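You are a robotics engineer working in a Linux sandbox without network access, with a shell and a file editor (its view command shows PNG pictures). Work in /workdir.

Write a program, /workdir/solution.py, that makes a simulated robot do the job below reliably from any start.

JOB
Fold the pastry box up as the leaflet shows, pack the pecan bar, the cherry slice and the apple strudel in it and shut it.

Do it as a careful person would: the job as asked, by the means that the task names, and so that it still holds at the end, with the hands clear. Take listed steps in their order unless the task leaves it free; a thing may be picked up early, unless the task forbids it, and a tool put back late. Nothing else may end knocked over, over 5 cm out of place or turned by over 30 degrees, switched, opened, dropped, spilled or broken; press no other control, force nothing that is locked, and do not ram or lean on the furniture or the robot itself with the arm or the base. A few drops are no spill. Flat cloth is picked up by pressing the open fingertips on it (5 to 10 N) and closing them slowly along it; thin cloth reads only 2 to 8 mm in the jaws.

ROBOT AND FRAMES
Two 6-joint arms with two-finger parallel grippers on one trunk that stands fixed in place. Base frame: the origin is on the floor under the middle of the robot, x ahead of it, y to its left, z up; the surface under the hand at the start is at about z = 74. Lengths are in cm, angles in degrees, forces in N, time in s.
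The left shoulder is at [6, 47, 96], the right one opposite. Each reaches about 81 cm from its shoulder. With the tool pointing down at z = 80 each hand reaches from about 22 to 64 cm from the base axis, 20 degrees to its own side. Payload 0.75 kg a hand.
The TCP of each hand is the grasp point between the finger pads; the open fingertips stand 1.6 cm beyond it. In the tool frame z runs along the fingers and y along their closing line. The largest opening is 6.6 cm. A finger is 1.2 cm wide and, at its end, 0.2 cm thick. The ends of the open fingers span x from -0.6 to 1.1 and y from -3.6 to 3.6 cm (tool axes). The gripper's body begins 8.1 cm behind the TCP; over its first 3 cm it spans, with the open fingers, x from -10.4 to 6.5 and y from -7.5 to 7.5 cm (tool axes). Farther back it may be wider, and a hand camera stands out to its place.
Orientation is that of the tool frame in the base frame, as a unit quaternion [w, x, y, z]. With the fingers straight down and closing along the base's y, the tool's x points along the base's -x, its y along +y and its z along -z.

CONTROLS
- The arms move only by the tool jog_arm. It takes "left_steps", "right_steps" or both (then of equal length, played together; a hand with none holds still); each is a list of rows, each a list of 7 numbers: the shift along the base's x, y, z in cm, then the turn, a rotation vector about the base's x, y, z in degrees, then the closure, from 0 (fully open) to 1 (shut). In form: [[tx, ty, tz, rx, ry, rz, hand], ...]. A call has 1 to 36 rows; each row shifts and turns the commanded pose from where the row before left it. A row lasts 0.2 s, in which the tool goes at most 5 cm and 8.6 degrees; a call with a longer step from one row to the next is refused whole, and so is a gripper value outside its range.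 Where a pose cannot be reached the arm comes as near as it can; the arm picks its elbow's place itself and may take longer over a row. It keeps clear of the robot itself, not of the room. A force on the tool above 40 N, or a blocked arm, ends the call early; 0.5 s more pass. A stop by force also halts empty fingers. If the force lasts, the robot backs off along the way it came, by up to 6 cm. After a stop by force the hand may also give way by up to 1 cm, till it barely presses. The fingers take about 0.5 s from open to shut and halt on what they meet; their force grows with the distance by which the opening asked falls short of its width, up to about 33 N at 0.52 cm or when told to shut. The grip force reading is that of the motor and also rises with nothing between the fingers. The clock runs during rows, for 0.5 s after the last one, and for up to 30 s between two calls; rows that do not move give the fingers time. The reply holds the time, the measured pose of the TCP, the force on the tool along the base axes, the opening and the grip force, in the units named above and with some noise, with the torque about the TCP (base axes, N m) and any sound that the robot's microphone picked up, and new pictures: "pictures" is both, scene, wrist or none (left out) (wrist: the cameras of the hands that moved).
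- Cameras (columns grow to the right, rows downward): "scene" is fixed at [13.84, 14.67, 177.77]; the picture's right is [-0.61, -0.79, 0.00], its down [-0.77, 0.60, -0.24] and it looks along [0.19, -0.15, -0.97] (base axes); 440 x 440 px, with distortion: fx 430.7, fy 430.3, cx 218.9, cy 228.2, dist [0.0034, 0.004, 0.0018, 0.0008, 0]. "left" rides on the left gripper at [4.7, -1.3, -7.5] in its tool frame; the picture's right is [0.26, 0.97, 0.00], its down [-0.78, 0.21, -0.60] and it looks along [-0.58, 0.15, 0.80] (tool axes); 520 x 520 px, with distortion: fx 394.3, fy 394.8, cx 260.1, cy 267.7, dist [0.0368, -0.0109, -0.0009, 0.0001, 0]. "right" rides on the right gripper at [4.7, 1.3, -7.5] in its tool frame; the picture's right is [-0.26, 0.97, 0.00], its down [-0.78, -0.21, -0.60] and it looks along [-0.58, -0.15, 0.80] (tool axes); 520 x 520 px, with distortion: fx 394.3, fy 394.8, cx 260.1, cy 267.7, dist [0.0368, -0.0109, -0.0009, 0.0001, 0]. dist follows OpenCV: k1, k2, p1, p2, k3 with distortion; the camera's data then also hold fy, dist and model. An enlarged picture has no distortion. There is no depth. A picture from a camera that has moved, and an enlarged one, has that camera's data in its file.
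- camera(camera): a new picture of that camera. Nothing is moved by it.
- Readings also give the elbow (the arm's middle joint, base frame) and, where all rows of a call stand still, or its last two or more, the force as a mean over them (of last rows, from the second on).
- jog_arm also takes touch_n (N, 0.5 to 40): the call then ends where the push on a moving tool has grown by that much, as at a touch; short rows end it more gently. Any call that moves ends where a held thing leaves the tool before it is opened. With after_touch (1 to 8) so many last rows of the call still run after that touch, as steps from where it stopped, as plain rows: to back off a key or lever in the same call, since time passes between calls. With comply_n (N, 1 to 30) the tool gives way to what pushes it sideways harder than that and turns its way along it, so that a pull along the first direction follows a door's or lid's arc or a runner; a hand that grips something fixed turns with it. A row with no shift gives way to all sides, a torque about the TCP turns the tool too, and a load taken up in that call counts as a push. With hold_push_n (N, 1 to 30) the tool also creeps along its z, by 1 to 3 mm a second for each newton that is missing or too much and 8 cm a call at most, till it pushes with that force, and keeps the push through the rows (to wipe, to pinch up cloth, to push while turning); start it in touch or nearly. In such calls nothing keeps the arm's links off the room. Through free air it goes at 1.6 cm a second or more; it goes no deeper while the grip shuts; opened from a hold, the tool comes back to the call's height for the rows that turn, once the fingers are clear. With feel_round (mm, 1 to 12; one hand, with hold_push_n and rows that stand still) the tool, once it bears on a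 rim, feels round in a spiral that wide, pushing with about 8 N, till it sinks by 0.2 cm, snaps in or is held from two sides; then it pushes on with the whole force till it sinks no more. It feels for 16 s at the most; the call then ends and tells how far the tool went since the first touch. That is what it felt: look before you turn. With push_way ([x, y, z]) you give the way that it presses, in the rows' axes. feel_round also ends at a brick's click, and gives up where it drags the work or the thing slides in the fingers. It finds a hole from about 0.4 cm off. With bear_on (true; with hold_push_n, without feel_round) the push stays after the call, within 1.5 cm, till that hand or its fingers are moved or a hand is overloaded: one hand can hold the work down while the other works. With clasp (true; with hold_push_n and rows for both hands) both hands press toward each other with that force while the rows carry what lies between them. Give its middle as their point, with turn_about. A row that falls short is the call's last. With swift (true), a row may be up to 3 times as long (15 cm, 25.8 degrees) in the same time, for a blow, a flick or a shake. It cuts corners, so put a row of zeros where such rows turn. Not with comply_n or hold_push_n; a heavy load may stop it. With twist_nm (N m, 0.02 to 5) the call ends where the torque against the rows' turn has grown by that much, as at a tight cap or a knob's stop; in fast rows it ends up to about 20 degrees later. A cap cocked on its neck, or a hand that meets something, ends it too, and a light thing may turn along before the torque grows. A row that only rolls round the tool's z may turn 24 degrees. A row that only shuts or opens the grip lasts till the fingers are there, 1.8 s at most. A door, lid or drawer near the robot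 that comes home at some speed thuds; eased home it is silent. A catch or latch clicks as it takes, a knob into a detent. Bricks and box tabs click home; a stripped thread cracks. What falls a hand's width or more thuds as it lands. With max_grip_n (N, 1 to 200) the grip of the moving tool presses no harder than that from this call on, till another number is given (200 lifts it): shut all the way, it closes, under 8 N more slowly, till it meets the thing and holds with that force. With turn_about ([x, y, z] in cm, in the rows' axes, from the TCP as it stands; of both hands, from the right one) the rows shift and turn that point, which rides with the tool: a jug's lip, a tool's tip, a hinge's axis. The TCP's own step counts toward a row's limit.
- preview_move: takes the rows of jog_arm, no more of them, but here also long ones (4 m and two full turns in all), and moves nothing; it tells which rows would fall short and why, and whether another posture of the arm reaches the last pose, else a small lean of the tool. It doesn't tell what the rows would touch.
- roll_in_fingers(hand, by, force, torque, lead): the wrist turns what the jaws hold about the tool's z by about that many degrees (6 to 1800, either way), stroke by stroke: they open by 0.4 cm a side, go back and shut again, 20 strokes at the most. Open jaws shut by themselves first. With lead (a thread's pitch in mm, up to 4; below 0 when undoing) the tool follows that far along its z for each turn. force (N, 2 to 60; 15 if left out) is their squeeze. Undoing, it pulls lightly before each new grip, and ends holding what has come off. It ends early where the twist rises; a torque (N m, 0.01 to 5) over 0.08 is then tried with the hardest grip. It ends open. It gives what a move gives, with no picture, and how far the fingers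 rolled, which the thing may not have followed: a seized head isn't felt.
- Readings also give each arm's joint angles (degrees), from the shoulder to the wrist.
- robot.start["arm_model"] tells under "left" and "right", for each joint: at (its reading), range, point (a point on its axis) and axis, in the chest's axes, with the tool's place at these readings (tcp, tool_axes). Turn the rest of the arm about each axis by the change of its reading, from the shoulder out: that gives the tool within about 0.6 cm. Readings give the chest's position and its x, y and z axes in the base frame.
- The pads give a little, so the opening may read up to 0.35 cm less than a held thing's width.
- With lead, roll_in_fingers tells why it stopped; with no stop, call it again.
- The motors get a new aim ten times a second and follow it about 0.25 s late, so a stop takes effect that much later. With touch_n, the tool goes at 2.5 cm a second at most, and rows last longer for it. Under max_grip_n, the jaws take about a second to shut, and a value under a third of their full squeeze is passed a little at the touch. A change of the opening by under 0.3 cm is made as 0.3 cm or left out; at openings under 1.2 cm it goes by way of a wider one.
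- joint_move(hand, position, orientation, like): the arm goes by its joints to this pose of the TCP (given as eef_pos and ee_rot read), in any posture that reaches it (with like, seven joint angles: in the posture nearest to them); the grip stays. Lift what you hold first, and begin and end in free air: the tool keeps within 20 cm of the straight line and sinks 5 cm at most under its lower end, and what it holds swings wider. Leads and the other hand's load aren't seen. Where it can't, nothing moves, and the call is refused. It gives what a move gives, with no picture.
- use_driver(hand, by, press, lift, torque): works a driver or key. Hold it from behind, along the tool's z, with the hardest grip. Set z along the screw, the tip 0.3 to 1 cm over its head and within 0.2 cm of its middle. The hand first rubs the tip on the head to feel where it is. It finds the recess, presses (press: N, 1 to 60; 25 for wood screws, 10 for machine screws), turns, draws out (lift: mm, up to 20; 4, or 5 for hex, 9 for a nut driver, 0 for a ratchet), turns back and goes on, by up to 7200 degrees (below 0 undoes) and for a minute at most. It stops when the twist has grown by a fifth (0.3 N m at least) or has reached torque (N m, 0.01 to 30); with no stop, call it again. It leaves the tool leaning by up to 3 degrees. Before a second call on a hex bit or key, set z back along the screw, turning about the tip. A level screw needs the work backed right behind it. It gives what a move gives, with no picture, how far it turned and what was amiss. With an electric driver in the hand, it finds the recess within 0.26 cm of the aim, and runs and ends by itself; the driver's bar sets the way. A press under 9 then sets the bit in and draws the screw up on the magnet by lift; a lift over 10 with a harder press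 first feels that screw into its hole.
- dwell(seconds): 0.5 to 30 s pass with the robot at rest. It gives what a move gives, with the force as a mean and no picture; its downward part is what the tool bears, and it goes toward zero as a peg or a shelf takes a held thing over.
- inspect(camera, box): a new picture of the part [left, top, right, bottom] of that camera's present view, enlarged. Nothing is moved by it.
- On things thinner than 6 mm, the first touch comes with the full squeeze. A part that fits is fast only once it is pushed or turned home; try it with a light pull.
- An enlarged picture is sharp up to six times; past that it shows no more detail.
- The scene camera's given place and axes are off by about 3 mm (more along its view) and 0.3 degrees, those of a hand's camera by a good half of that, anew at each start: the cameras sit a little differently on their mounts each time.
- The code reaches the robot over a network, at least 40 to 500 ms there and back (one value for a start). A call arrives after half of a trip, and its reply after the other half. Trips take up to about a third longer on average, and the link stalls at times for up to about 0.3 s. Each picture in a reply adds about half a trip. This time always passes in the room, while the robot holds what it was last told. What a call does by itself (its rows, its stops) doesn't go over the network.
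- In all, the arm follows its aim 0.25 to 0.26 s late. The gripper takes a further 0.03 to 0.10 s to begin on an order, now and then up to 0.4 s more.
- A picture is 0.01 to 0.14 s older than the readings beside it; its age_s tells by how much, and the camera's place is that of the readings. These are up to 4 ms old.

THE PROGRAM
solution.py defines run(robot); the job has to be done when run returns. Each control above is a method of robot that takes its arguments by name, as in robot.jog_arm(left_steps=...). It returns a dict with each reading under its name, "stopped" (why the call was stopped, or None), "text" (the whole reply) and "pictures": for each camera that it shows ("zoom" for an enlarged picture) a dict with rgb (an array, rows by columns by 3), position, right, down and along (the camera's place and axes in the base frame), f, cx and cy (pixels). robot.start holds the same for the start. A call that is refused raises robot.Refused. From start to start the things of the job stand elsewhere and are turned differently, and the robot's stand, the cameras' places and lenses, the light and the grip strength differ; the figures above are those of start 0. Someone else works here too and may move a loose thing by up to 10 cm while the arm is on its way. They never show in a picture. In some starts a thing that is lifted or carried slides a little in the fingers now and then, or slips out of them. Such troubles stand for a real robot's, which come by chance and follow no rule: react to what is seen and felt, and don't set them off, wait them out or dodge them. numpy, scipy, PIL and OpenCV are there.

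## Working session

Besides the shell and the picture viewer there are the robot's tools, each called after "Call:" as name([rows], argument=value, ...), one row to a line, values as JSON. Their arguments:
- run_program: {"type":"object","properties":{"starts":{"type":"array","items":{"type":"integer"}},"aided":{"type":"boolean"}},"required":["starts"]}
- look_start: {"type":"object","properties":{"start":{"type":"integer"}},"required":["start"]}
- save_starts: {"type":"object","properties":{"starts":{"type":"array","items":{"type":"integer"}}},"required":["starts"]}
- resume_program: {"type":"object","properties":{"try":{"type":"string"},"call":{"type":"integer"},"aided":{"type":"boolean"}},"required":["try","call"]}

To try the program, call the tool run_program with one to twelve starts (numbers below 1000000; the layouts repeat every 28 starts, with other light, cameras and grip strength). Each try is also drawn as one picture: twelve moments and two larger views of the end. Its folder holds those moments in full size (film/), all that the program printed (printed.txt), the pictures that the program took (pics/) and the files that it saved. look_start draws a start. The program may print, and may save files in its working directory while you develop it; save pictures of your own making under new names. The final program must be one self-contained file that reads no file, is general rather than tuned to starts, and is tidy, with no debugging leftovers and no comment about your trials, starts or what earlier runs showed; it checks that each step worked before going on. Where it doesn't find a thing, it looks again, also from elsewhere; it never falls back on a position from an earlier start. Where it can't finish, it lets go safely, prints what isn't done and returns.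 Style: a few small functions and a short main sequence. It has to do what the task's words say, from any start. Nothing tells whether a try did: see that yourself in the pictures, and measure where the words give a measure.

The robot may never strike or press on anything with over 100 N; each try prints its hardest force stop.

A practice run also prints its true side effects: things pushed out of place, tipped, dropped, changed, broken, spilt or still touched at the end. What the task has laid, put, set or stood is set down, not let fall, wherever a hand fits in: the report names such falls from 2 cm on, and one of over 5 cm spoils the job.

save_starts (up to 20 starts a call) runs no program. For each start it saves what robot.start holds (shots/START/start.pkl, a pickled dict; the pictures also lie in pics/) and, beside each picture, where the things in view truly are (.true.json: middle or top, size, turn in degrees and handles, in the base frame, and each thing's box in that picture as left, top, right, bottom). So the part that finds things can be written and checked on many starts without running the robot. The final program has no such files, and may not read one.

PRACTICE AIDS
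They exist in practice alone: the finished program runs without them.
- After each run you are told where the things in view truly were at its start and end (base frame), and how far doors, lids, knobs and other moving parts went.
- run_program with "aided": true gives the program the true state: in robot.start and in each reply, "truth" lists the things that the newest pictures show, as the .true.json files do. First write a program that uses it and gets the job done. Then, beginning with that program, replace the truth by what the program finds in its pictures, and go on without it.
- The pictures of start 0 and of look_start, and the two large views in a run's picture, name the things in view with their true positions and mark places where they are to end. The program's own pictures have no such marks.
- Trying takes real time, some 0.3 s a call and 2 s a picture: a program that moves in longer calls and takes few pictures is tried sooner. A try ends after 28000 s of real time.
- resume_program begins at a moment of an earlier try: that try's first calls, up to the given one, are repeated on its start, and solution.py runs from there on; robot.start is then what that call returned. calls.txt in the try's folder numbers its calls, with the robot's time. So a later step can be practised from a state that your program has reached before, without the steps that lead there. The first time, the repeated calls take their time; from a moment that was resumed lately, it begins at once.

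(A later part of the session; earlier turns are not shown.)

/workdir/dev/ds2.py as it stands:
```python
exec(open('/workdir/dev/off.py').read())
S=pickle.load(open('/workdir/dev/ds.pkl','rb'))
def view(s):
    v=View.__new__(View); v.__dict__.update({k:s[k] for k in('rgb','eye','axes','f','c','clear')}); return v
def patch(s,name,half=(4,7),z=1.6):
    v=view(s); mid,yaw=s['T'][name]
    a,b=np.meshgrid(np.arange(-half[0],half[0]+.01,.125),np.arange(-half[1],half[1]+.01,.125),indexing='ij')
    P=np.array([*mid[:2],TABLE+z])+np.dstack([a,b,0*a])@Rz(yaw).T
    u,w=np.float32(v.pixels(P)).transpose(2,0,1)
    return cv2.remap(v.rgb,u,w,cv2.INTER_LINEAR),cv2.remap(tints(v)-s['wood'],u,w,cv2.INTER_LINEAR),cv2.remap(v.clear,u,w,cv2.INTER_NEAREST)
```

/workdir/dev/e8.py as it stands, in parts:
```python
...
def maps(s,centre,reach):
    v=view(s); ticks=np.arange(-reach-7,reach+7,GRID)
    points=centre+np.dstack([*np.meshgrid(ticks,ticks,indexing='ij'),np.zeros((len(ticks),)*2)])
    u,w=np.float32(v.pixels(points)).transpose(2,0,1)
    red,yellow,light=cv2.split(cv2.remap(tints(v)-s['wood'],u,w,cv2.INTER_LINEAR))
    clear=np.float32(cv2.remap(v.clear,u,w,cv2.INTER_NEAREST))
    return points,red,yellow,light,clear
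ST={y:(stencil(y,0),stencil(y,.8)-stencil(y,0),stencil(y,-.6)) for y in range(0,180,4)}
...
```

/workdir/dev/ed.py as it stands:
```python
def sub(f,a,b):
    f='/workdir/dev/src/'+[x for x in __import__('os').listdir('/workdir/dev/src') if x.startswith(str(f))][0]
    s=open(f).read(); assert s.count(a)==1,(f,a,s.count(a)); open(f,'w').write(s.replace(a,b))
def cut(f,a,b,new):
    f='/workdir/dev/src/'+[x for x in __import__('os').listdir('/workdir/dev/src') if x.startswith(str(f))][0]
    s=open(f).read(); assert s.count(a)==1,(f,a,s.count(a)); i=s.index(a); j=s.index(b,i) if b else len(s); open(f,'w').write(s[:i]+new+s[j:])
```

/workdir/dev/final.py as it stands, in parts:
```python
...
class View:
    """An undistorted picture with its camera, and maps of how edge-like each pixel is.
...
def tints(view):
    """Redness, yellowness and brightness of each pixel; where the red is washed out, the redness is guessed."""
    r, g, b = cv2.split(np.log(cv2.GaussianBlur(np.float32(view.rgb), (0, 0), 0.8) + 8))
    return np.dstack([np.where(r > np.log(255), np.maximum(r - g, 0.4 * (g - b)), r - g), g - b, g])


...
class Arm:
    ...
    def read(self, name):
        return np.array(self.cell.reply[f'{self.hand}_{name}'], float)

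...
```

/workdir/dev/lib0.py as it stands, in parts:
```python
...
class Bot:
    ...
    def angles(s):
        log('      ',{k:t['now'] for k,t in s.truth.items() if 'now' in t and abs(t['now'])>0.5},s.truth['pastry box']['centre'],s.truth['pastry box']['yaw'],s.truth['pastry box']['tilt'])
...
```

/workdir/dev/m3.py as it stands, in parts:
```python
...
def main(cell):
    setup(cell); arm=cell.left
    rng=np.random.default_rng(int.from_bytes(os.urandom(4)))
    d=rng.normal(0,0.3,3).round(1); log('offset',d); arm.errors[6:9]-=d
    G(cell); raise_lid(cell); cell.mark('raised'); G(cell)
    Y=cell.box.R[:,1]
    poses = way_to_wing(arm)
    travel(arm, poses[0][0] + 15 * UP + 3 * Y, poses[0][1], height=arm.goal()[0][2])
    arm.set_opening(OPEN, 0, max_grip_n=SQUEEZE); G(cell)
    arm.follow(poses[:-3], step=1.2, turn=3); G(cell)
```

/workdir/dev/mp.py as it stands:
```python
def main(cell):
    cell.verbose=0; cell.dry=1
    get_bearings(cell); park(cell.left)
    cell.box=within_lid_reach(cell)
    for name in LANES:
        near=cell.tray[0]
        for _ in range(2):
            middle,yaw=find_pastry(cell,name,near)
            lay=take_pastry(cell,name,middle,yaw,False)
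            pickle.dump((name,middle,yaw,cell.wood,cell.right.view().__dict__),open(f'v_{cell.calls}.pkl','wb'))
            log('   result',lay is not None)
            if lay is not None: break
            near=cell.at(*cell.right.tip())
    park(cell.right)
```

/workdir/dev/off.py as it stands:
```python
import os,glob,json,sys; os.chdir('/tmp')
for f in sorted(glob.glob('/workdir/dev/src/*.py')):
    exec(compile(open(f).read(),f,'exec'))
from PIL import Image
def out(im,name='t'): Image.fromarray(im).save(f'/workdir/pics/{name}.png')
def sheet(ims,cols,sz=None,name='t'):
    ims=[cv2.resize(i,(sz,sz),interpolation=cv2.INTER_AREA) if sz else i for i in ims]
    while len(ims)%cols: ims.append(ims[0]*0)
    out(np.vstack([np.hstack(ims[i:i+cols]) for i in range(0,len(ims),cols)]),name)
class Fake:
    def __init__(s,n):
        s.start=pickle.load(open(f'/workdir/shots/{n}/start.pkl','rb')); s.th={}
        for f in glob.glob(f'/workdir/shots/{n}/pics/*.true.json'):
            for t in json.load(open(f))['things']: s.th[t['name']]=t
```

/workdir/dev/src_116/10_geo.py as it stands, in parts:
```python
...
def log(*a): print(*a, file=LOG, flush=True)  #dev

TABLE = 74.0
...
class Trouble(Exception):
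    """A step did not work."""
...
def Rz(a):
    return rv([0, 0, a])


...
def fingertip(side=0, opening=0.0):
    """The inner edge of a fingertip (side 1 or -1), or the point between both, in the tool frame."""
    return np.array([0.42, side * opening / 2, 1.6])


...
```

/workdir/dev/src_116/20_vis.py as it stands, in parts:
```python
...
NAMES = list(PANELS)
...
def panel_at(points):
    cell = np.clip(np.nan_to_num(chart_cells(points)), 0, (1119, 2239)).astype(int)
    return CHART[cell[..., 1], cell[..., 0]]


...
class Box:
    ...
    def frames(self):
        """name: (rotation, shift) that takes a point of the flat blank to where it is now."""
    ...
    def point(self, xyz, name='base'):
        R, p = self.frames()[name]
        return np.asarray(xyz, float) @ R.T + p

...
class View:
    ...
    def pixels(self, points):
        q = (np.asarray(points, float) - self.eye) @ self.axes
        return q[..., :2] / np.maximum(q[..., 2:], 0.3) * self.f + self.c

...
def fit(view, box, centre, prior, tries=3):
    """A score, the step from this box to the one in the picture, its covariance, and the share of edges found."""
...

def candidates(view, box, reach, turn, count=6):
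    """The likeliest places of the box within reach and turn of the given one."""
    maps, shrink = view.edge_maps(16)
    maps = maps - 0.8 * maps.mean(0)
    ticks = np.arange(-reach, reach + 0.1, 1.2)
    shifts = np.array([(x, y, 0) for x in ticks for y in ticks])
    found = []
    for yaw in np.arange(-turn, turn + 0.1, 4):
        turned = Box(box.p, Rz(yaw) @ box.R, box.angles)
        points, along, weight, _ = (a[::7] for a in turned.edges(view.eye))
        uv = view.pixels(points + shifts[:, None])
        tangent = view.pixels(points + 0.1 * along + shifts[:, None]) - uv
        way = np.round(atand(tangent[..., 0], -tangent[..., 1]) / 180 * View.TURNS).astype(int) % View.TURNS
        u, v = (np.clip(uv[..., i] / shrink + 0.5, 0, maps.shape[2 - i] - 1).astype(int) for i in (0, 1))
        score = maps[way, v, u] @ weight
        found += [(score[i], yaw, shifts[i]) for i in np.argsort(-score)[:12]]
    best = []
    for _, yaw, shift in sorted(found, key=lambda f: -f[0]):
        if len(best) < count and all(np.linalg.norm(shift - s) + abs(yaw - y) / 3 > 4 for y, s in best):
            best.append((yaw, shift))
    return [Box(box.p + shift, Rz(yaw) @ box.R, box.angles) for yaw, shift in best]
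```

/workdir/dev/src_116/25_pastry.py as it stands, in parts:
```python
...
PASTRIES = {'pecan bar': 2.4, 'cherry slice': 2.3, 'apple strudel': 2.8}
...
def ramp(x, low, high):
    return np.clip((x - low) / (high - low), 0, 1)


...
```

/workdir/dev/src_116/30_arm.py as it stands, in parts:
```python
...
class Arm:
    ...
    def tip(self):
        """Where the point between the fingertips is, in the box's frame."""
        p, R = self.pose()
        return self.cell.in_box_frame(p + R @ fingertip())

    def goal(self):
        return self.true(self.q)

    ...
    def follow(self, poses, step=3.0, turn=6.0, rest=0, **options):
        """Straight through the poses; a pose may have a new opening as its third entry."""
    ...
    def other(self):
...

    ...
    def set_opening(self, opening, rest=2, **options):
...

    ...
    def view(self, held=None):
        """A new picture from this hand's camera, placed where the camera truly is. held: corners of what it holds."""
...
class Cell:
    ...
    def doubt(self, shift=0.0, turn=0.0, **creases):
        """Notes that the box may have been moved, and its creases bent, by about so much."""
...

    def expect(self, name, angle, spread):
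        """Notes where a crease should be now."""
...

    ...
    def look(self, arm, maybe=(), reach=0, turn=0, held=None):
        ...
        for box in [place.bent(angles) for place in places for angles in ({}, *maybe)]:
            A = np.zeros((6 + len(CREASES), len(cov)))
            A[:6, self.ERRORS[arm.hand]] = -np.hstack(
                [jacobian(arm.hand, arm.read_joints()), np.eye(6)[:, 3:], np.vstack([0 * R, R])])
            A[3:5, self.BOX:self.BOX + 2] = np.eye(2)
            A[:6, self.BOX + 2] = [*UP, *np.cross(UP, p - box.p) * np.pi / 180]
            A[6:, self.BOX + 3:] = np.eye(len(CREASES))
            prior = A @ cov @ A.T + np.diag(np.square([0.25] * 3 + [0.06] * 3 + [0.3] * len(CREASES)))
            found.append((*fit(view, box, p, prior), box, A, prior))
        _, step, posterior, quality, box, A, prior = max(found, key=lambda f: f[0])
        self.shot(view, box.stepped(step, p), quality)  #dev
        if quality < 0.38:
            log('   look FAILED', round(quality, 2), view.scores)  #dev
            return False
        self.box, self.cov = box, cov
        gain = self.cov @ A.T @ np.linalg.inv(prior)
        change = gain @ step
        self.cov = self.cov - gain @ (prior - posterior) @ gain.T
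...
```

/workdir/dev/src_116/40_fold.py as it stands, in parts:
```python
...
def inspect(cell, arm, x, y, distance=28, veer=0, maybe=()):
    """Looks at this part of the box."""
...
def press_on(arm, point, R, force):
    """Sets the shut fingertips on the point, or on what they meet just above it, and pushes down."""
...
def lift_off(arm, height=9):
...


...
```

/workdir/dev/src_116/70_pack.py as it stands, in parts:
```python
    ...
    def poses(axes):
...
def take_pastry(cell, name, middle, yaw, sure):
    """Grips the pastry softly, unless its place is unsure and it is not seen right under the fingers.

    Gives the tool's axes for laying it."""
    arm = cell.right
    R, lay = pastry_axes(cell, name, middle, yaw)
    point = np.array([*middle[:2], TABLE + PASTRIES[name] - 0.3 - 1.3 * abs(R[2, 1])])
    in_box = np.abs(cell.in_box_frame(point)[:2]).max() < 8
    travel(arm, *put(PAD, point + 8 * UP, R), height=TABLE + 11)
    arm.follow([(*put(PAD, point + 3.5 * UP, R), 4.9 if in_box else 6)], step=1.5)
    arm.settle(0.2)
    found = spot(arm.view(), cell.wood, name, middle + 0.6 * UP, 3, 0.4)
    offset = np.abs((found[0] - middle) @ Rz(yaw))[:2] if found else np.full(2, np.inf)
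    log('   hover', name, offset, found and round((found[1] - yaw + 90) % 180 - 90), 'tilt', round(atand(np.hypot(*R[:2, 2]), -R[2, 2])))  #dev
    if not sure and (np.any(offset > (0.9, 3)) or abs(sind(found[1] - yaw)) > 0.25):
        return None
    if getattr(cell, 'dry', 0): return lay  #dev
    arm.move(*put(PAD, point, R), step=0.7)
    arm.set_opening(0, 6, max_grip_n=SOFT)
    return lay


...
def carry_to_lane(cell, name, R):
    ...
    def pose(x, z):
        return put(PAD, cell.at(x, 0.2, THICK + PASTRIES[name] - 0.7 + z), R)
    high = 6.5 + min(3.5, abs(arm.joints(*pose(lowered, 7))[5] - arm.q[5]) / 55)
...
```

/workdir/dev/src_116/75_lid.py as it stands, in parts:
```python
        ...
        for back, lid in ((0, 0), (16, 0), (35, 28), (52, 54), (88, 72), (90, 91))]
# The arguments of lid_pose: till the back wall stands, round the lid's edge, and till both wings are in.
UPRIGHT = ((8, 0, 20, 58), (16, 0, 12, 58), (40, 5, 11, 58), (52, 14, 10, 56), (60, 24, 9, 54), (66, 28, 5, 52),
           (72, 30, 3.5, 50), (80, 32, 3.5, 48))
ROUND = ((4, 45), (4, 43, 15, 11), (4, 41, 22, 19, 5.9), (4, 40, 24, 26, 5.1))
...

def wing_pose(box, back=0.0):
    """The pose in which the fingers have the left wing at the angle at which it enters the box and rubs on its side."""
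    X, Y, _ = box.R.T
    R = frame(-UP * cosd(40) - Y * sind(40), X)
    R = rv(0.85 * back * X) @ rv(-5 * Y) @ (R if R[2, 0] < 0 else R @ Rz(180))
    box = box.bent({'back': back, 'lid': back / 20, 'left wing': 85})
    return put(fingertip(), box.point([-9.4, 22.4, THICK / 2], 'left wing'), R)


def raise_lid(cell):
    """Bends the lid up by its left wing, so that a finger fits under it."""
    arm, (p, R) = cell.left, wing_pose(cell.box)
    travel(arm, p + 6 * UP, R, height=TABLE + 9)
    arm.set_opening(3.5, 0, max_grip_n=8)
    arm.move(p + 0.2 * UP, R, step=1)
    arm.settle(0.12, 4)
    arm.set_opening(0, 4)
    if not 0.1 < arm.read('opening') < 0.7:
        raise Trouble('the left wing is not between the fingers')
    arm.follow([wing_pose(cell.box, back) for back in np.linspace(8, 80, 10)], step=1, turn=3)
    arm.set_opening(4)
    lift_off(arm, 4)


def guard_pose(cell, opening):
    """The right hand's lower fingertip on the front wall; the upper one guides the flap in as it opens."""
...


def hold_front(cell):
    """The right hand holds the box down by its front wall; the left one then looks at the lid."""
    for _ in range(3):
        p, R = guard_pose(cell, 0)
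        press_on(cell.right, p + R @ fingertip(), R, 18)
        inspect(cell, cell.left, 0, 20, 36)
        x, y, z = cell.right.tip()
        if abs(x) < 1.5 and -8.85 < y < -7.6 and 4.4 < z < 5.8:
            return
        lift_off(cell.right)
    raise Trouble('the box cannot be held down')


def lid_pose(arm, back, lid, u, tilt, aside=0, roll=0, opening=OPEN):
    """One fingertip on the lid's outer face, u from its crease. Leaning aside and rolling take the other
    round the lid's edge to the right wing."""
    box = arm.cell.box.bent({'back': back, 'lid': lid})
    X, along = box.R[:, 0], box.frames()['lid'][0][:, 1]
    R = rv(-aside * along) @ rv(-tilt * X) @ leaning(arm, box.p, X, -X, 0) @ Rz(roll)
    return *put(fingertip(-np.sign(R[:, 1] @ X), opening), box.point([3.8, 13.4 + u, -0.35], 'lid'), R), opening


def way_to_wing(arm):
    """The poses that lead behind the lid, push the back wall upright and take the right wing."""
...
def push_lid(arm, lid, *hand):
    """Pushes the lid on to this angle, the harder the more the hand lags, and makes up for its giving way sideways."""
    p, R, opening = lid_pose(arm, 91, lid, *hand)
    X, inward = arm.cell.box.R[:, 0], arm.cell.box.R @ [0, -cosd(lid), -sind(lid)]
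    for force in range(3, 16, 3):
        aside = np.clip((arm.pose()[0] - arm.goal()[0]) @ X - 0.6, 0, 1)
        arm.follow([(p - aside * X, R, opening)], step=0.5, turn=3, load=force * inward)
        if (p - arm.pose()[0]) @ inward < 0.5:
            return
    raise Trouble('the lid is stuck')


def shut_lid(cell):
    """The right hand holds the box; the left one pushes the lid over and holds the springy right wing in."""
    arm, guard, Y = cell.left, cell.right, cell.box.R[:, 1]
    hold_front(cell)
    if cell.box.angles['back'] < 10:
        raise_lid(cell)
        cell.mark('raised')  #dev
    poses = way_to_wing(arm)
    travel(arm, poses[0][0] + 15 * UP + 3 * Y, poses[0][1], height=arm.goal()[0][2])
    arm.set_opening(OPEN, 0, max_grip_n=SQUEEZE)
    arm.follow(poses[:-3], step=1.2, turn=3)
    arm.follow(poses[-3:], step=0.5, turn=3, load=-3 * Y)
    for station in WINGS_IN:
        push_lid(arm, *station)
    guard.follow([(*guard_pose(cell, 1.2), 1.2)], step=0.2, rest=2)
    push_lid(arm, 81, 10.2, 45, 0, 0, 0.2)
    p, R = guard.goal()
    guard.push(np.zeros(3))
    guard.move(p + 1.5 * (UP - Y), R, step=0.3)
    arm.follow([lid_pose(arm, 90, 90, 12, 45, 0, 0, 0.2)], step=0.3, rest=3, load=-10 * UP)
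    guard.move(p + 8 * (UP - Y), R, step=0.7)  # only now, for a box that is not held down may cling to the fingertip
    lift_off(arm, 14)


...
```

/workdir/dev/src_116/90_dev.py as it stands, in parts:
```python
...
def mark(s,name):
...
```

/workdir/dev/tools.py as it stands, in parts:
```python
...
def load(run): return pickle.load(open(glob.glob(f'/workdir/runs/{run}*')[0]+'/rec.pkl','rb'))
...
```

```bash
cd /workdir/dev; cut -c1-170 ../runs/118_start140/log.txt
```

```text
  3   look0 q=0.55 231 [45, 230, 231, 231] step [-1.8  0.7 -0.3 -0.3 -0.4 -0. ] err [-0.  0.  0.] LFE=90±1 RW=65±1
  5   look1 q=0.54 181 [181, 181, 181, 181] step [-0.1 -0.2  0.2 -0.   0.1  0. ] err [-0.   0.   0.1] LFE=90±1 RW=65±1
  7   look2 q=0.56 194 [194, 194, 194, 194] step [ 0.  -0.   0.1 -0.1  0.1  0.1] err [-0.   0.1  0.2] LFE=90±1 RW=65±1
offset [-0.5  0.1 -0.6]
      guard [-0.53 -8.08  4.44] [ 1.  2. 12.] [40.9, 2.7, 74.1]
9l -7.4,22.3,11.5 e1.0,-0.0,3.8 F7,-1,-3 w6.59/0  front=89.4 top=85.2 inner=93.8 flap=91.8 left=89.1 LBE=93.1 LW=85.2 right=88.9 RFE=89.6 RBE=92.5 @40.9,2.7,1 
10l -8.1,22.5,7.5 e0.0,0.1,-0.1 F2,0,3 w6.59/0   
11l -8.3,22.5,7.3 e-0.2,0.1,-0.3 F1,1,0 w3.61/0   
12l -7.9,22.4,1.8 e0.2,-0.0,0.0 F-1,1,5 w3.61/0   
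13l -8.4,22.4,1.7 e-0.3,-0.0,-0.1 F0,-1,2 w3.61/0   
14l -8.0,22.3,1.9 e0.1,-0.1,0.1 F0,2,-6 w3.61/0   
15l -7.9,22.4,1.9 e0.2,0.0,0.1 F5,-1,-7 w3.61/0   
16l -8.0,22.4,1.7 e0.0,-0.0,-0.1 F-3,2,4 w3.61/0   
17l -7.9,22.3,1.8 e0.2,-0.1,-0.0 F-2,1,3 w0.24/10  LW=84.4 
18l -7.7,9.7,13.8 e0.4,0.5,0.1 F-3,10,4 w0.25/9  back=70.9 lid=14.1 LW=84.7 
19l -8.2,9.2,13.7 e-0.1,0.0,0.0 F1,-1,3 w4.05/0  back=15.3 lid=-3.2 
20l -8.2,9.2,13.7 e-0.1,0.0,0.0 F-0,-0,3 w4.05/0   
21l -8.2,9.3,17.2 e-0.1,0.1,-0.5 F1,-2,-5 w4.05/0   
==== raised call 21 t=1444.6 front=89.5 top=85.2 inner=93.8 back=15.3 lid=-3.2 flap=91.8 left=89.1 LBE=93.1 LW=84.7 right=89.0 RFE=89.6 RBE=92.5 @40.7,2.7,2
      guard [-0.56 -8.11  4.43] [ 1. -0. 14.] [40.7, 2.7, 74.1]
22l 6.0,34.7,17.8 e-1.0,-1.6,-0.2 F9,2,-3 w4.05/0  RW=67.8 
23l 6.9,36.3,17.9 e-0.2,0.1,-0.2 F9,1,-3 w4.05/0   
24l 7.0,36.3,17.9 e-0.2,0.1,-0.1 F9,3,-4 w6.59/0   
      guard [-0.57 -8.11  4.42] [ 1.  0. 13.] [40.7, 2.7, 74.1]
25l 7.2,13.8,12.9 e0.1,6.5,4.3 F-6,3,1 w6.59/0  back=67.2 lid=6.8 
26l 7.8,8.5,8.4 e0.7,1.0,-0.0 F-3,7,0 w6.59/0  back=90.7 lid=15.5 
      guard [-0.57 -8.12  4.42] [-0.  0. 12.] [40.7, 2.7, 74.1]
==== end call 26 t 1465.2 front=89.4 top=85.2 inner=93.8 back=90.7 lid=15.5 flap=91.6 left=89.1 LBE=93.0 LW=84.7 right=88.9 RFE=89.6 RBE=92.7 RW=67.8 @40.7,2.7,2
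```

```bash
cd /workdir/dev; cat ed.py; cat > /tmp/p.py <<'E'
from ed import *
sub(75,"""UPRIGHT = ((8, 0, 20, 58), (16, 0, 12, 58), (40, 5, 11, 58), (52, 14, 10, 56), (60, 24, 9, 54), (66, 28, 5, 52),
           (72, 30, 3.5, 50), (80, 32, 3.5, 48))""",
"""UPRIGHT = ((6, 0, 20, 58), (7, 0, 14.3, 58), (22, 0, 14, 58), (33, 2, 13, 58), (43, 6, 11.7, 58), (52, 14, 10, 56),
           (60, 24, 9, 54), (66, 28, 5, 52), (72, 30, 3.5, 50), (80, 32, 3.5, 48))""")
sub(75,"# The arguments of lid_pose: till the back wall stands, round the lid's edge, and till both wings are in.",
"# The arguments of lid_pose: from under the lid till the back wall stands, round its edge, and till both wings are in.")
sub(75,"def wing_pose(box, back=0.0):","def wing_pose(box, back):")
sub(75,"""    arm, (p, R) = cell.left, wing_pose(cell.box)
""","""    arm, start = cell.left, max(0, cell.box.angles['back'])
    p, R = wing_pose(cell.box, start)
""")
sub(75,"""np.linspace(8, 80, 10)], step=1, turn=3)
    arm.set_opening(4)
    lift_off(arm, 4)
""","""np.linspace(start + 8, 80, 10)], step=1, turn=3)
    arm.set_opening(4)
    lift_off(arm, 4)
    cell.doubt(0.3, 1)
    cell.expect('back', 16, 3)
    cell.expect('lid', -1, 2)
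""")
cut(75,"def hold_front","def lid_pose",'''def hold_front(cell):
    """The right hand holds the box down by its front wall, if it does not yet; the left one then looks at the lid."""
    guard = cell.right
    for _ in range(4):
        if not guard.load.any():
            p, R = guard_pose(cell, 0)
            press_on(guard, p + R @ fingertip(), R, 18)
        inspect(cell, cell.left, 0, 20, 36)
        x, y, z = guard.tip()
        log('   guard', guard.tip().round(2), 'edge', (cell.box.point([0, 30.2, 0], 'lid')[2] - TABLE).round(1))  #dev
        if abs(x) < 1.5 and -8.85 < y < -7.6 and 4.4 < z < 5.8:
            return
        lift_off(guard)
    raise Trouble('the box cannot be held down')


def check_hold(guard):
    """The finger that holds the box down sinks as soon as the wall slides away under it."""
    if guard.pose()[0][2] < guard.goal()[0][2] - 0.9:
        raise Trouble('the box has slipped from under the finger')


''')
sub(75,"""load=force * inward)
""","""load=force * inward)
        check_hold(arm.other())
""")
sub(75,"""    if cell.box.angles['back'] < 10:
        raise_lid(cell)
        cell.mark('raised')  #dev
""","""    for _ in range(2):
        if cell.box.point([0, 30.2, 0], 'lid')[2] < TABLE + 3.7:
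            raise_lid(cell)
            cell.mark('raised')  #dev
            hold_front(cell)
""")
sub(75,"""    arm.follow(poses[:-3], step=1.2, turn=3)
""","""    for pose in poses[:-3]:
        arm.follow([pose], step=1.2, turn=3)
        check_hold(guard)
""")
sub(20,"def candidates(",'''def wrong_cover(view, box):
    """The share of the box's opening where the lid's green outside should show and does not, or the reverse."""
    points = box.point([(x, y, 4) for x in range(-6, 7) for y in range(-6, 7)])
    u, v = np.clip(view.pixels(points), 0, view.size - 1).astype(int).T
    R, p = box.frames()['lid']
    local, eye = (points - p) @ R, (view.eye - p) @ R
    hit = local + local[:, 2:] / (local[:, 2:] - eye[2] + 1e-9) * (eye - local)
    covered = (eye[2] < 0) & (local[:, 2] > 0) & (panel_at(hit) == NAMES.index('lid'))
    green = view.rgb[v, u, 1] > 1.1 * view.rgb[v, u, 0]
    return np.mean((covered != green) & (view.clear[v, u] > 0))


def candidates(''')
sub(30,"""            found.append((*fit(view, box, p, prior), box, A, prior))
""","""            score, *result = fit(view, box, p, prior)
            found.append((score - 400 * wrong_cover(view, box), *result, box, A, prior))
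""")
sub(70,"TABLE + PASTRIES[name] - 0.3 - 1.3 * abs(R[2, 1])","TABLE + 0.55 + PASTRIES[name] / 2 - 1.1 * abs(R[2, 1])")
sub(70,"THICK + PASTRIES[name] - 0.7 + z","THICK + 0.15 + PASTRIES[name] / 2 + z")
E
PYTHONPATH=. python3 /tmp/p.py; grep -n "abs(R\[2, 1\])" src/70_pack.py; cat dry.py | head -70
```

```text
def sub(f,a,b):
    f='/workdir/dev/src/'+[x for x in __import__('os').listdir('/workdir/dev/src') if x.startswith(str(f))][0]
    s=open(f).read(); assert s.count(a)==1,(f,a,s.count(a)); open(f,'w').write(s.replace(a,b))
def cut(f,a,b,new):
    f='/workdir/dev/src/'+[x for x in __import__('os').listdir('/workdir/dev/src') if x.startswith(str(f))][0]
    s=open(f).read(); assert s.count(a)==1,(f,a,s.count(a)); i=s.index(a); j=s.index(b,i) if b else len(s); open(f,'w').write(s[:i]+new+s[j:])
33:    point = np.array([*middle[:2], TABLE + 0.55 + PASTRIES[name] / 2 - 1.1 * abs(R[2, 1])])
exec(open('/workdir/dev/off.py').read())
# kinematic dry run: perfect arms, perfect sight
def dry(n,verbose=0):
    f=Fake(n); c=HOOK.cell=Cell(f); th=f.th; stat={}; cur=['']
    t=th['pastry box']; P={k:(np.array([*th[k]['centre'][:2],75.6]),th[k]['yaw']) for k in PASTRIES if k in th}
    if len(P)<3:
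        import lay; 
        k=list(P)[0]; i=list(PASTRIES).index(k)
        for j,m in enumerate(PASTRIES): P.setdefault(m,(P[k][0]+7.4*(j-i)*Rz(P[k][1])[:,0],P[k][1]))
    body=np.array([(x,y,z) for z in(-8.1,-11) for x,y in((2.9,7.5),(2.9,-7.5),(-2.1,7.5),(-2.1,-7.5),(6.5,3),(6.5,-3),(-10.4,3),(-10.4,-3))])
    def note(k,v):
        import inspect as I
        names=[fr.function for fr in I.stack(0) if fr.function in('slide','carry','crease','fold_ear','lift_front','roll_front','press_tabs','hold','take_pastry','lay_pastry','shut_lid','survey','park')]
        key=(k,(names[0] if names else cur[0])+(CUR[0] if names[:1] in(['crease'],['fold_ear']) else '')); stat[key]=min(stat.get(key,99),v)
    def play(arm,path,load=None,**o):
        lw=min(leeway(q) for q,_ in path); note('lee',lw)
        if lw<-1: raise Trouble(f'{arm.hand} reach {lw:.0f} {path[int(np.argmin([leeway(q) for q,_ in path]))][0].round()}')
        st=pa=99
        for q,g in path[::2]+path[-1:]:
            p,R=arm.true(q); w=6.6*(1-g); pts=np.vstack([body]+[finger_corners(s,w)[:4]*(1-t)+t*np.array([(x,s*y,-8.1) for x in(-2.1,2.9) for y in(3,7.5)]) for s in(1,-1) for t in (0,.25,.5)])@R.T+p
            st=min(st,np.maximum(pts[:,0]-17.5,pts[:,2]-82.8).min())
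            if cur[0] not in('pack_pastries','shut_box'):
                for m,(mid,yaw) in P.items():
                    d=np.abs((pts-mid)@Rz(yaw))-[2,5,1.6]; pa=min(pa,d.max(1).min())
                    if V and d.max(1).min()<.6: print(m,d.max(1).argmin(),pts[d.max(1).argmin()],R[:,2])
                d=np.abs((pts-P['cherry slice'][0]+1.1*UP)@Rz(P['cherry slice'][1]))-[12,8,.6]; pa=min(pa,d.max(1).min())
        note('stand',st); note('tray',pa)
        arm.q,arm.grip=path[-1]
        if load is not None: arm.load=load
        return True
    Arm.play=play; Arm.shortfall=lambda *a:0; Arm.wake=lambda a:None; Arm.settle=lambda a,*k:None; Arm.read_joints=lambda a:a.q; Arm.view=lambda a,h=None:None
    def read(a,k):
        if k=='opening': return max(6.6*(1-a.grip),3.5 if cur[0]=='pack_pastries' else 0.25 if cur[0]=='shut_box' else 0.7)
        return 0 if k=='grip_force' else np.zeros(3)
    Arm.read=read
    def look(s,arm,maybe=(),reach=0,turn=0,held=None):
        if reach: s.box=Box([*t['centre'][:2],TABLE],Rz(t['yaw']))
        return True
    Cell.look=look; Cell.mark=lambda s,n:None; Cell.call=lambda s,*a,**k:None
    def fold(s,peak,enough,gap,bite):
        CUR[0]=s.name
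        s.arm.follow([s.pose(1,OPEN,6),s.pose(1,OPEN),s.pose(-3,OPEN),s.pose(ROCK,4),s.pose(ROCK,OPEN),s.pose(8,OPEN),s.pose(8,OPEN,6)],turn=6)
        return 26 if s.name=='inner' else 75 if s.name in('left','right') else 92 if s.name=='flap' else 86 if s.name=='left wing' else 64
    Pinch.fold=fold
    G=globals(); G['spot']=lambda v,w,name,centre,reach,least=0:P[name]; G['tints']=lambda v:0; c.wood=0
    lp=ORIG['lay_pastry']
    def lay_p(cell,name,R): lp(cell,name,R); P[name]=(cell.at(LANES[name][1],0,1.6),cell.box.yaw())
    G['lay_pastry']=lay_p
    tip0=ORIG['tip']; Arm.tip=lambda a: tip0(a)-(UP*2 if cur[0]=='fold_front' and a.hand=='right' else 0)
    def pt(cell): cell.clicks+=0; ORIG['press_tabs'](cell); return True
    G['press_tabs']=pt
    places=[]; cy=ORIG['carry']
    def car(cell,goal):
        b=cell.box; mid,yaw=P['cherry slice']; worst=99; out=np.array([(x,y,0) for x in np.arange(-8,8.1,2) for y in ([-18.7] if b.angles['front']<20 else [-12.3] if b.angles['front']<80 else [-9.1])])
        g=np.array([-9,3,0.])
        for u in np.linspace(0,1,11):
            R=Rz(b.yaw()+u*(goal.yaw()-b.yaw())); p=(1-u)*(b.p+b.R@g)+u*(goal.p+goal.R@g)-R@g
            worst=min(worst,(np.abs((out@R.T+p-mid)@Rz(yaw))[:,:2]-[12,8]).max(1).min())
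        cy(cell,goal); places.append(f'({goal.p[0]:.0f},{goal.p[1]:.1f},{goal.yaw():.0f}|{worst:.1f})')
    G['carry']=car
    err=''
    for step,_,_ in STEPS:
        cur[0]=step.__name__
        try: step(c)
        except Trouble as e: err=f'!!{cur[0]}: {e} '+','.join(fr.name for fr in traceback.extract_tb(e.__traceback__))[4:]; break
    print(n,*places,' '.join(f'{k[0]}:{k[1]}={v:.1f}' for k,v in stat.items() if v<{'lee':6,'stand':.5,'tray':.6}[k[0]]),err)
CUR=['']; V=len(sys.argv)==2
ORIG={'lay_pastry':lay_pastry,'tip':Arm.tip,'press_tabs':press_tabs,'carry':carry}
A0=dict(Arm.__dict__)
for n in map(int,sys.argv[1:]) if sys.argv[1:] else range(28):
```

```bash
cd /workdir/dev; python3 - <<'E'
from ed import *
sub(70,"- 1.1 * abs(R[2, 1])","- 0.5 * abs(R[2, 1])")
E
python3 fin.py /workdir/dev/final.py; cat > e25.py <<'E'
import glob,json,sys,numpy as np,cv2
g={}; exec(open('final.py').read(),g); globals().update(g)
from PIL import Image
def view(f):
    j=json.load(open(f+'.json')); j['rgb']=np.array(Image.open(f+'.png').convert('RGB'))
    eye=np.array(j['position']); axes=np.column_stack([j['right'],j['down'],j['along']])
    return View(j,eye,axes,[])
def pics(d): return sorted([f[:-4] for f in glob.glob(d+'/pics/*.png')],key=lambda f:int(f.split('/')[-1].split('_')[0]))
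if __name__=='__main__':
    R='../runs/116_start143'; fs=pics(R); print([f.split('/')[-1] for f in fs[:10]])
    v=view([f for f in fs[3:] if 'right' in f][2]); wood=np.median(tints(v)[v.clear>0],0); print(wood)
    for n,(x,y) in (('909',(245,185)),('918',(285,190)),('926',(285,200)),('960',(290,200)),('975',(290,190)),('1119',(280,190)),('894',(270,190))):
        v=view(f'{R}/pics/{n}_right'); t=tints(v)-wood
        print(n,[(v.rgb[y+dy,x+dx].tolist(),t[y+dy,x+dx].round(2).tolist()) for dx,dy in((-25,-15),(0,0),(25,20))], 'card',v.rgb[400,400],t[400,400].round(2))
E
python3 e25.py; ls e1[0-9]*; cat e13.py | head -40
```

```text
undefined []
unused []
dev words []
1723 lines; longest 129
['000_scene', '000_left', '000_right', '003_left', '006_left', '011_right', '014_right', '016_right', '019_right', '037_left']
[0.28606844 0.23948693 4.545705  ]
909 [([255, 230, 151], [-0.12999999523162842, 0.1599999964237213, 0.9200000166893005]), ([255, 243, 170], [-0.15000000596046448, 0.10000000149011612, 0.9800000190734863]), ([251, 251, 215], [-0.23000000417232513, -0.09000000357627869, 1.0199999809265137])] card [203 163 121] [-0.08  0.04  0.61]
918 [([218, 201, 133], [-0.20000000298023224, 0.14000000059604645, 0.800000011920929]), ([222, 216, 158], [-0.25999999046325684, 0.05999999865889549, 0.8600000143051147]), ([220, 226, 206], [-0.3100000023841858, -0.1599999964237213, 0.9100000262260437])] card [181 147 109] [-0.09  0.04  0.5 ]
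926 [([242, 218, 143], [-0.18000000715255737, 0.1599999964237213, 0.8799999952316284]), ([242, 229, 159], [-0.23000000417232513, 0.10999999940395355, 0.9200000166893005]), ([242, 246, 206], [-0.30000001192092896, -0.07000000029802322, 0.9900000095367432])] card [197 159 120] [-0.09  0.03  0.58]
960 [([233, 226, 163], [-0.25999999046325684, 0.07999999821186066, 0.9100000262260437]), ([235, 234, 179], [-0.2800000011920929, 0.019999999552965164, 0.9399999976158142]), ([238, 243, 214], [-0.3100000023841858, -0.10999999940395355, 0.9700000286102295])] card [189 151 113] [-0.08  0.04  0.52]
975 [([247, 244, 181], [-0.27000001072883606, 0.05000000074505806, 0.9800000190734863]), ([243, 243, 183], [-0.2800000011920929, 0.029999999329447746, 0.9800000190734863]), ([244, 250, 215], [-0.3100000023841858, -0.10000000149011612, 1.0099999904632568])] card [191 153 115] [-0.08  0.04  0.55]
1119 [([253, 251, 168], [-0.12999999523162842, 0.14000000059604645, 1.0099999904632568]), ([255, 255, 188], [-0.1599999964237213, 0.07000000029802322, 1.0299999713897705]), ([255, 255, 228], [-0.23999999463558197, -0.12999999523162842, 1.0299999713897705])] card [221 180 137] [-0.09  0.02  0.69]
894 [([105, 90, 76], [-0.15000000596046448, -0.09000000357627869, 0.029999999329447746]), ([181, 132, 73], [0.009999999776482582, 0.3100000023841858, 0.38999998569488525]), ([176, 131, 73], [0.0, 0.28999999165534973, 0.38999998569488525])] card [123  92  73] [-0.01 -0.03  0.06]
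e10.py
e10_apple.pkl
e10_cherr.pkl
e11.pkl
e11.py
e12.py
e13.py
e13_0.pkl
e13_1.pkl
e14.py
e15.py
e16.py
e17.py
e18.py
e19.py
src=open('/workdir/dev/e8.py').read(); exec(src[:src.index("def score")])
hp=lambda a,s=2:a-cv2.GaussianBlur(a,(0,0),s)
V={'old':(lambda r,y,l:ramp(hp(y-r),.02,.08)*ramp(l,-.3,-.1)*ramp(r+y,-.05,.05),(.1,.22)),
   'prod':(lambda r,y,l:ramp(hp(y-r),.02,.08)*ramp(hp(l),.03,.1)*ramp(r+y,-.05,.05)*ramp(-hp(r),0,.03),(.06,.17)),
   'simple':(lambda r,y,l:ramp(hp(l),.03,.1)*ramp(r+y,-.05,.05)*ramp(-hp(r),0,.04)*ramp(hp(y),-.02,.02),(.06,.17))}
ST={y:ST[y] for y in ST}
part=int(sys.argv[1]); R=[]
for i,s in list(enumerate(S))[part::2]:
    if s['run'][:3]=='092' and i%3: continue
    d=s['axes'][:,2]; centre=s['eye']+d*(TABLE+1.6-s['eye'][2])/d[2]; dist=np.linalg.norm(centre-s['eye'])
    points,red,yellow,light,clear=maps(s,centre,min(20,dist/2+1))
    baked=ramp(red-.6*yellow,.05,.12); hue=yellow-red
    sc={}
    K={y:np.float32(b/b.sum()-.6*r/r.sum()) for y,(b,r,c) in ST.items()}
    hid={y:.4*cv2.filter2D(1-clear,-1,b/b.sum()) for y,(b,r,c) in ST.items()}
    base={'pecan bar':{y:cv2.filter2D(np.float32(baked*clear),-1,K[y])+hid[y] for y in ST},
          'apple strudel':{y:cv2.filter2D(np.float32(clear*ramp(hue,.08,.18)*ramp(yellow,0,.08)*ramp(red,-.3,-.2)),-1,K[y])+hid[y] for y in ST}}
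    for k,(f,lim) in V.items():
        L=np.float32(f(red,yellow,light)*clear); Lc={y:ramp(cv2.filter2D(L,-1,c/c.sum()),*lim) for y,(b,r,c) in ST.items()}
        for name in PASTRIES:
            if name not in s['T']: continue
            if name=='cherry slice': M=np.array([cv2.filter2D(np.float32(np.maximum(baked*clear,L)),-1,K[y])+hid[y]-.5*(1-Lc[y]) for y in ST])
            else: M=np.array([base[name][y]-.5*Lc[y] for y in ST])
            b,by=M.max(0),M.argmax(0)*4
            mid,yaw=s['T'][name]; rel=(points-[*mid[:2],TABLE+1.6])@Rz(yaw)
            near=(np.abs(rel[...,0])<1.2)&(np.abs(rel[...,1])<1.8); far=(np.abs(rel[...,0])>3)|(np.abs(rel[...,1])>8)
            body=(np.abs(rel[...,0])<1.9)&(np.abs(rel[...,1])<5)
            vis=clear[body].sum()/(15.2*40) if name in s['fresh'] else 0
            t=np.where(near,b,-9); j=np.unravel_index(t.argmax(),t.shape); fl=np.where(far,b,-9); jf=np.unravel_index(fl.argmax(),t.shape)
            R.append(dict(i=i,k=k,name=name,vis=vis,asked=s['name']==name,inbox=mid[1]>-8,down=d[2],t=float(t[j]),f=float(fl[jf]),err=(*rel[j][:2],(by[j]-yaw+90)%180-90),at=points[jf]))
pickle.dump(R,open(f'/workdir/dev/e13_{part}.pkl','wb'))
```

```bash
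cd /workdir/dev; sed -n '1,/def score/p' e8.py; ls -la e8.pkl; nproc
```

```text
exec(open('/workdir/dev/ds2.py').read())
import sys
def maps(s,centre,reach):
    v=view(s); ticks=np.arange(-reach-7,reach+7,GRID)
    points=centre+np.dstack([*np.meshgrid(ticks,ticks,indexing='ij'),np.zeros((len(ticks),)*2)])
    u,w=np.float32(v.pixels(points)).transpose(2,0,1)
    red,yellow,light=cv2.split(cv2.remap(tints(v)-s['wood'],u,w,cv2.INTER_LINEAR))
    clear=np.float32(cv2.remap(v.clear,u,w,cv2.INTER_NEAREST))
    return points,red,yellow,light,clear
ST={y:(stencil(y,0),stencil(y,.8)-stencil(y,0),stencil(y,-.6)) for y in range(0,180,4)}
def score(like,lattice,clear,name):
-rw-r--r-- 1 agent agent 297566 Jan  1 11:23 e8.pkl
2
```

```bash
cd /workdir/dev; cat ds2.py | head -40; cat > e26.py <<'E'
src=open('/workdir/dev/e8.py').read(); exec(src[:src.index("def score")])
hp=lambda a,s=2:a-cv2.GaussianBlur(a,(0,0),s)
old=lambda r,y,l:ramp(y-r,.08,.18)*ramp(y,0,.08)*ramp(r,-.3,-.2)
V={'old':old,
   'a':lambda r,y,l:np.maximum(old(r,y,l),ramp(l,.65,.8)*ramp(y-r,.1,.2)),
   'b':lambda r,y,l:np.maximum(old(r,y,l),ramp(l,.5,.7)*ramp(y-r,.15,.25)),
   'c':lambda r,y,l:np.maximum(old(r,y,l),ramp(l,.65,.8)*ramp(y-r,.1,.2)*ramp(-r,.1,.18)),
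}
part=int(sys.argv[1]); R=[]; name='apple strudel'
K={y:np.float32(b/b.sum()-.6*r/r.sum()) for y,(b,r,c) in ST.items()}
import e25
extra=[]
for run,ns,mid,yaw in (('116_start143','960 975 977 993 1007 1103 1119 1049 1051 1072'.split(),None,2),):
    fs=e25.pics('../runs/'+run); v=e25.view([f for f in fs[3:] if 'right' in f][2]); wood=np.median(tints(v)[v.clear>0],0)
    for n in ns: extra.append((f'{run}/{n}',e25.view(f'../runs/{run}/pics/{n}_right'),wood))
def scores(red,yellow,light,clear):
    hid={y:.4*cv2.filter2D(1-clear,-1,b/b.sum()) for y,(b,r,c) in ST.items()}
    L=np.float32(ramp(hp(light),.03,.1)*ramp(red+yellow,-.05,.05)*ramp(-hp(red),0,.04)*ramp(hp(yellow),-.02,.02)*clear)
    Lc={y:ramp(cv2.filter2D(L,-1,c/c.sum()),.06,.17) for y,(b,r,c) in ST.items()}
    return {k:np.array([cv2.filter2D(np.float32(clear*f(red,yellow,light)),-1,K[y])+hid[y]-.5*Lc[y] for y in ST]) for k,f in V.items()}
if part==0:
  for tag,v,wood in extra:
    view0=view; view=lambda s:v
    points,*m=maps({'wood':wood},np.array([40,2,75.6]),10); view=view0
    print(tag,{k:(round(float(M.max()),2),points[np.unravel_index(M.max(0).argmax(),M.shape[1:])][:2].round(1).tolist()) for k,M in scores(*m).items()},flush=True)
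for i,s in list(enumerate(S))[part::2]:
    if name not in s['T'] or (s['run'][:3]=='092' and i%3): continue
    if s['name']!=name and i%5: continue
    d=s['axes'][:,2]; centre=s['eye']+d*(TABLE+1.6-s['eye'][2])/d[2]; dist=np.linalg.norm(centre-s['eye'])
    points,red,yellow,light,clear=maps(s,centre,min(20,dist/2+1))
    mid,yaw=s['T'][name]; rel=(points-[*mid[:2],TABLE+1.6])@Rz(yaw)
    near=(np.abs(rel[...,0])<1.2)&(np.abs(rel[...,1])<1.8); far=(np.abs(rel[...,0])>3)|(np.abs(rel[...,1])>8)
    body=(np.abs(rel[...,0])<1.9)&(np.abs(rel[...,1])<5)
    vis=clear[body].sum()/(15.2*40) if name in s['fresh'] else 0
    row={'i':i,'vis':vis,'inbox':mid[1]>-8,'down':d[2]}
    for k,M in scores(red,yellow,light,clear).items():
        b=M.max(0); t=np.where(near,b,-9); j=np.unravel_index(t.argmax(),t.shape)
        row[k]=(float(t[j]),float(np.where(far,b,-9).max()),*rel[j][:2])
    R.append(row)
pickle.dump(R,open(f'/workdir/dev/e26_{part}.pkl','wb'))
E
(time (python3 e26.py 0 & python3 e26.py 1; wait)) 2>&1 | tail -20; python3 - <<'E'
import pickle,numpy as np
R=sum((pickle.load(open(f'/workdir/dev/e26_{p}.pkl','rb')) for p in(0,1)),[]); print(len(R))
for k in('old','a','b','c'):
  for inbox in(0,1):
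    t=np.array([r[k] for r in R if r['vis']>.85 and r['inbox']==inbox and r['down']<-.8]); f=np.array([r[k][1] for r in R])
    print(k,inbox,len(t),'true',np.percentile(t[:,0],[0,3,10,50]).round(2),'false',np.percentile(f,[50,90,97,100]).round(2),'err',np.abs(t[:,2:]).max(0).round(1))
E
```

```text
exec(open('/workdir/dev/off.py').read())
S=pickle.load(open('/workdir/dev/ds.pkl','rb'))
def view(s):
    v=View.__new__(View); v.__dict__.update({k:s[k] for k in('rgb','eye','axes','f','c','clear')}); return v
def patch(s,name,half=(4,7),z=1.6):
    v=view(s); mid,yaw=s['T'][name]
    a,b=np.meshgrid(np.arange(-half[0],half[0]+.01,.125),np.arange(-half[1],half[1]+.01,.125),indexing='ij')
    P=np.array([*mid[:2],TABLE+z])+np.dstack([a,b,0*a])@Rz(yaw).T
    u,w=np.float32(v.pixels(P)).transpose(2,0,1)
    return cv2.remap(v.rgb,u,w,cv2.INTER_LINEAR),cv2.remap(tints(v)-s['wood'],u,w,cv2.INTER_LINEAR),cv2.remap(v.clear,u,w,cv2.INTER_NEAREST)
Traceback (most recent call last):
  File "/workdir/dev/e26.py", line 1, in <module>
    src=open('/workdir/dev/e8.py').read(); exec(src[:src.index("def score")])
                                           ~~~~^^^^^^^^^^^^^^^^^^^^^^^^^^^^^^
  File "<string>", line 1, in <module>
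  File "<string>", line 2, in <module>
FileNotFoundError: [Errno 2] No such file or directory: '/workdir/dev/ds.pkl'
Traceback (most recent call last):
  File "/workdir/dev/e26.py", line 1, in <module>
    src=open('/workdir/dev/e8.py').read(); exec(src[:src.index("def score")])
                                           ~~~~^^^^^^^^^^^^^^^^^^^^^^^^^^^^^^
  File "<string>", line 1, in <module>
  File "<string>", line 2, in <module>
FileNotFoundError: [Errno 2] No such file or directory: '/workdir/dev/ds.pkl'

real	0m0.579s
user	0m1.036s
sys	0m0.080sTraceback (most recent call last):
  File "<stdin>", line 2, in <module>
  File "<stdin>", line 2, in <genexpr>
FileNotFoundError: [Errno 2] No such file or directory: '/workdir/dev/e26_0.pkl'
```

```bash
cd /workdir/dev; cat ds.py; cat off.py | head -30; df -h /workdir | tail -1; ls ../runs | cut -c1-3 | uniq -c | tail -25 | tr '\n' ' '
```

```text
exec(open('/workdir/dev/off.py').read())
import re
S=[]
class R0: pass
for d in sorted(glob.glob('/workdir/runs/09*')+glob.glob('/workdir/runs/1*')):
    if not os.path.exists(d+'/snaps.pkl') or not os.path.exists(d+'/replies.pkl'): continue
    L=open(d+'/log.txt').read().split('\n')
    if not any('spot' in l for l in L): continue
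    snaps=pickle.load(open(d+'/snaps.pkl','rb')); reps=pickle.load(open(d+'/replies.pkl','rb'))
    calls=open(d+'/calls.txt').read().split('\n')
    wood=[pickle.loads(snaps[k]).get('wood') for k in sorted(snaps)][-1]
    cams=[int(l.split()[0]) for l in calls if l.strip().endswith('camera') or ' camera' in l or ' inspect' in l]
    pics=sorted([f for f in glob.glob(d+'/pics/*.png') if not os.path.basename(f).startswith('000')],key=lambda f:int(os.path.basename(f).split('_')[0]))
    if len(cams)!=len(pics): print('skip',d,len(cams),len(pics)); continue
    P=dict(zip(cams,pics))
    last=0; n0=len(S)
    for l in L:
        m=re.match(r' *(\d+)[lr ]',l)
        if m: last=int(m[1])
        m=re.match(r' +spot (\w+ \w+) ([-\d.]+)',l)
        if not m: continue
        k=next((k for k in range(last+1,last+4) if os.path.exists(f'{d}/fit_{k:04d}.jpg')),None)
        if k is None or k not in snaps: continue
        last=k
        if k not in P or 'right' not in P[k]: continue
        fs=[P[k]]
        pic=json.load(open(fs[0][:-4]+'.json')); pic={a:(np.array(b) if isinstance(b,list) else b) for a,b in pic.items()}
        pic['rgb']=np.array(Image.open(fs[0]).convert('RGB'))
        r=R0(); r.start={**reps[k],'text':''}; r.Refused=Exception
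        c=Cell(r); restore(c,pickle.loads(snaps[k])); c.call=lambda *a,**kw:{'pictures':{'right':pic}}
        v=c.right.view()
        T={n:(np.array(c.truth[n]['centre']),c.truth[n]['yaw']) for n in PASTRIES if n in c.truth}
        S.append(dict(run=d.split('/')[-1],call=k,name=m[1],score=float(m[2]),rgb=v.rgb,eye=v.eye,axes=v.axes,f=v.f,c=v.c,clear=v.clear,wood=wood,T=T,
                      fresh=[t['name'] for t in reps[k].get('truth') or [] if t['name'] in PASTRIES],box=(c.box.p,c.box.R)))
    print(d.split('/')[-1],len(S)-n0,end='; ')
pickle.dump(S,open('/workdir/dev/ds.pkl','wb')); print(len(S))
import os,glob,json,sys; os.chdir('/tmp')
for f in sorted(glob.glob('/workdir/dev/src/*.py')):
    exec(compile(open(f).read(),f,'exec'))
from PIL import Image
def out(im,name='t'): Image.fromarray(im).save(f'/workdir/pics/{name}.png')
def sheet(ims,cols,sz=None,name='t'):
    ims=[cv2.resize(i,(sz,sz),interpolation=cv2.INTER_AREA) if sz else i for i in ims]
    while len(ims)%cols: ims.append(ims[0]*0)
    out(np.vstack([np.hstack(ims[i:i+cols]) for i in range(0,len(ims),cols)]),name)
class Fake:
    def __init__(s,n):
        s.start=pickle.load(open(f'/workdir/shots/{n}/start.pkl','rb')); s.th={}
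        for f in glob.glob(f'/workdir/shots/{n}/pics/*.true.json'):
            for t in json.load(open(f))['things']: s.th[t['name']]=t
/dev/vda        252G  6.5G   75G   9% /
      2 094       9 095      12 096      12 097      12 098       1 099      12 100      12 101       3 102       1 103       1 104       1 105       1 106       1 107       1 108       1 109       1 110       1 111       1 112       1 113      12 114       8 115      12 116       1 117       1 118 
```

```bash
cd /workdir/dev; (time python3 ds.py) 2>&1 | tail -c 400; (time (python3 e26.py 0 & python3 e26.py 1; wait)) 2>&1 | tail -20; python3 - <<'E'
import pickle,numpy as np
R=sum((pickle.load(open(f'/workdir/dev/e26_{p}.pkl','rb')) for p in(0,1)),[]); print(len(R))
for k in('old','a','b','c'):
  for inbox in(0,1):
    t=np.array([r[k] for r in R if r['vis']>.85 and r['inbox']==inbox and r['down']<-.8]); f=np.array([r[k][1] for r in R])
    print(k,inbox,len(t),'true',np.percentile(t[:,0],[0,3,10,50]).round(2),'false',np.percentile(f,[50,90,97,100]).round(2),'err',np.abs(t[:,2:]).max(0).round(1))
E
```

```text
5 13; 102_start117 13; 114_start124 14; 114_start125 13; 114_start126 13; 114_start127 16; 114_start128 14; 114_start129 13; 114_start130 13; 114_start131 14; 114_start132 14; 114_start133 15; 114_start134 15; 114_start135 16; 115_start124 3; 115_start125 2; 115_start127 2; 115_start128 2; 115_start134 2; 115_start29 2; 115_start32 2; 115_start35 2; 402

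real	0m31.157s
user	0m23.991s
sys	0m3.588s
Traceback (most recent call last):
  File "/workdir/dev/e26.py", line 11, in <module>
    import e25
  File "/workdir/dev/e25.py", line 2, in <module>
    g={}; exec(open('final.py').read(),g); globals().update(g)
               ~~~~^^^^^^^^^^^^
FileNotFoundError: [Errno 2] No such file or directory: 'final.py'
Traceback (most recent call last):
  File "/workdir/dev/e26.py", line 11, in <module>
    import e25
  File "/workdir/dev/e25.py", line 2, in <module>
    g={}; exec(open('final.py').read(),g); globals().update(g)
               ~~~~^^^^^^^^^^^^
FileNotFoundError: [Errno 2] No such file or directory: 'final.py'

real	0m0.760s
user	0m1.028s
sys	0m0.449sTraceback (most recent call last):
  File "<stdin>", line 2, in <module>
  File "<stdin>", line 2, in <genexpr>
FileNotFoundError: [Errno 2] No such file or directory: '/workdir/dev/e26_0.pkl'
```

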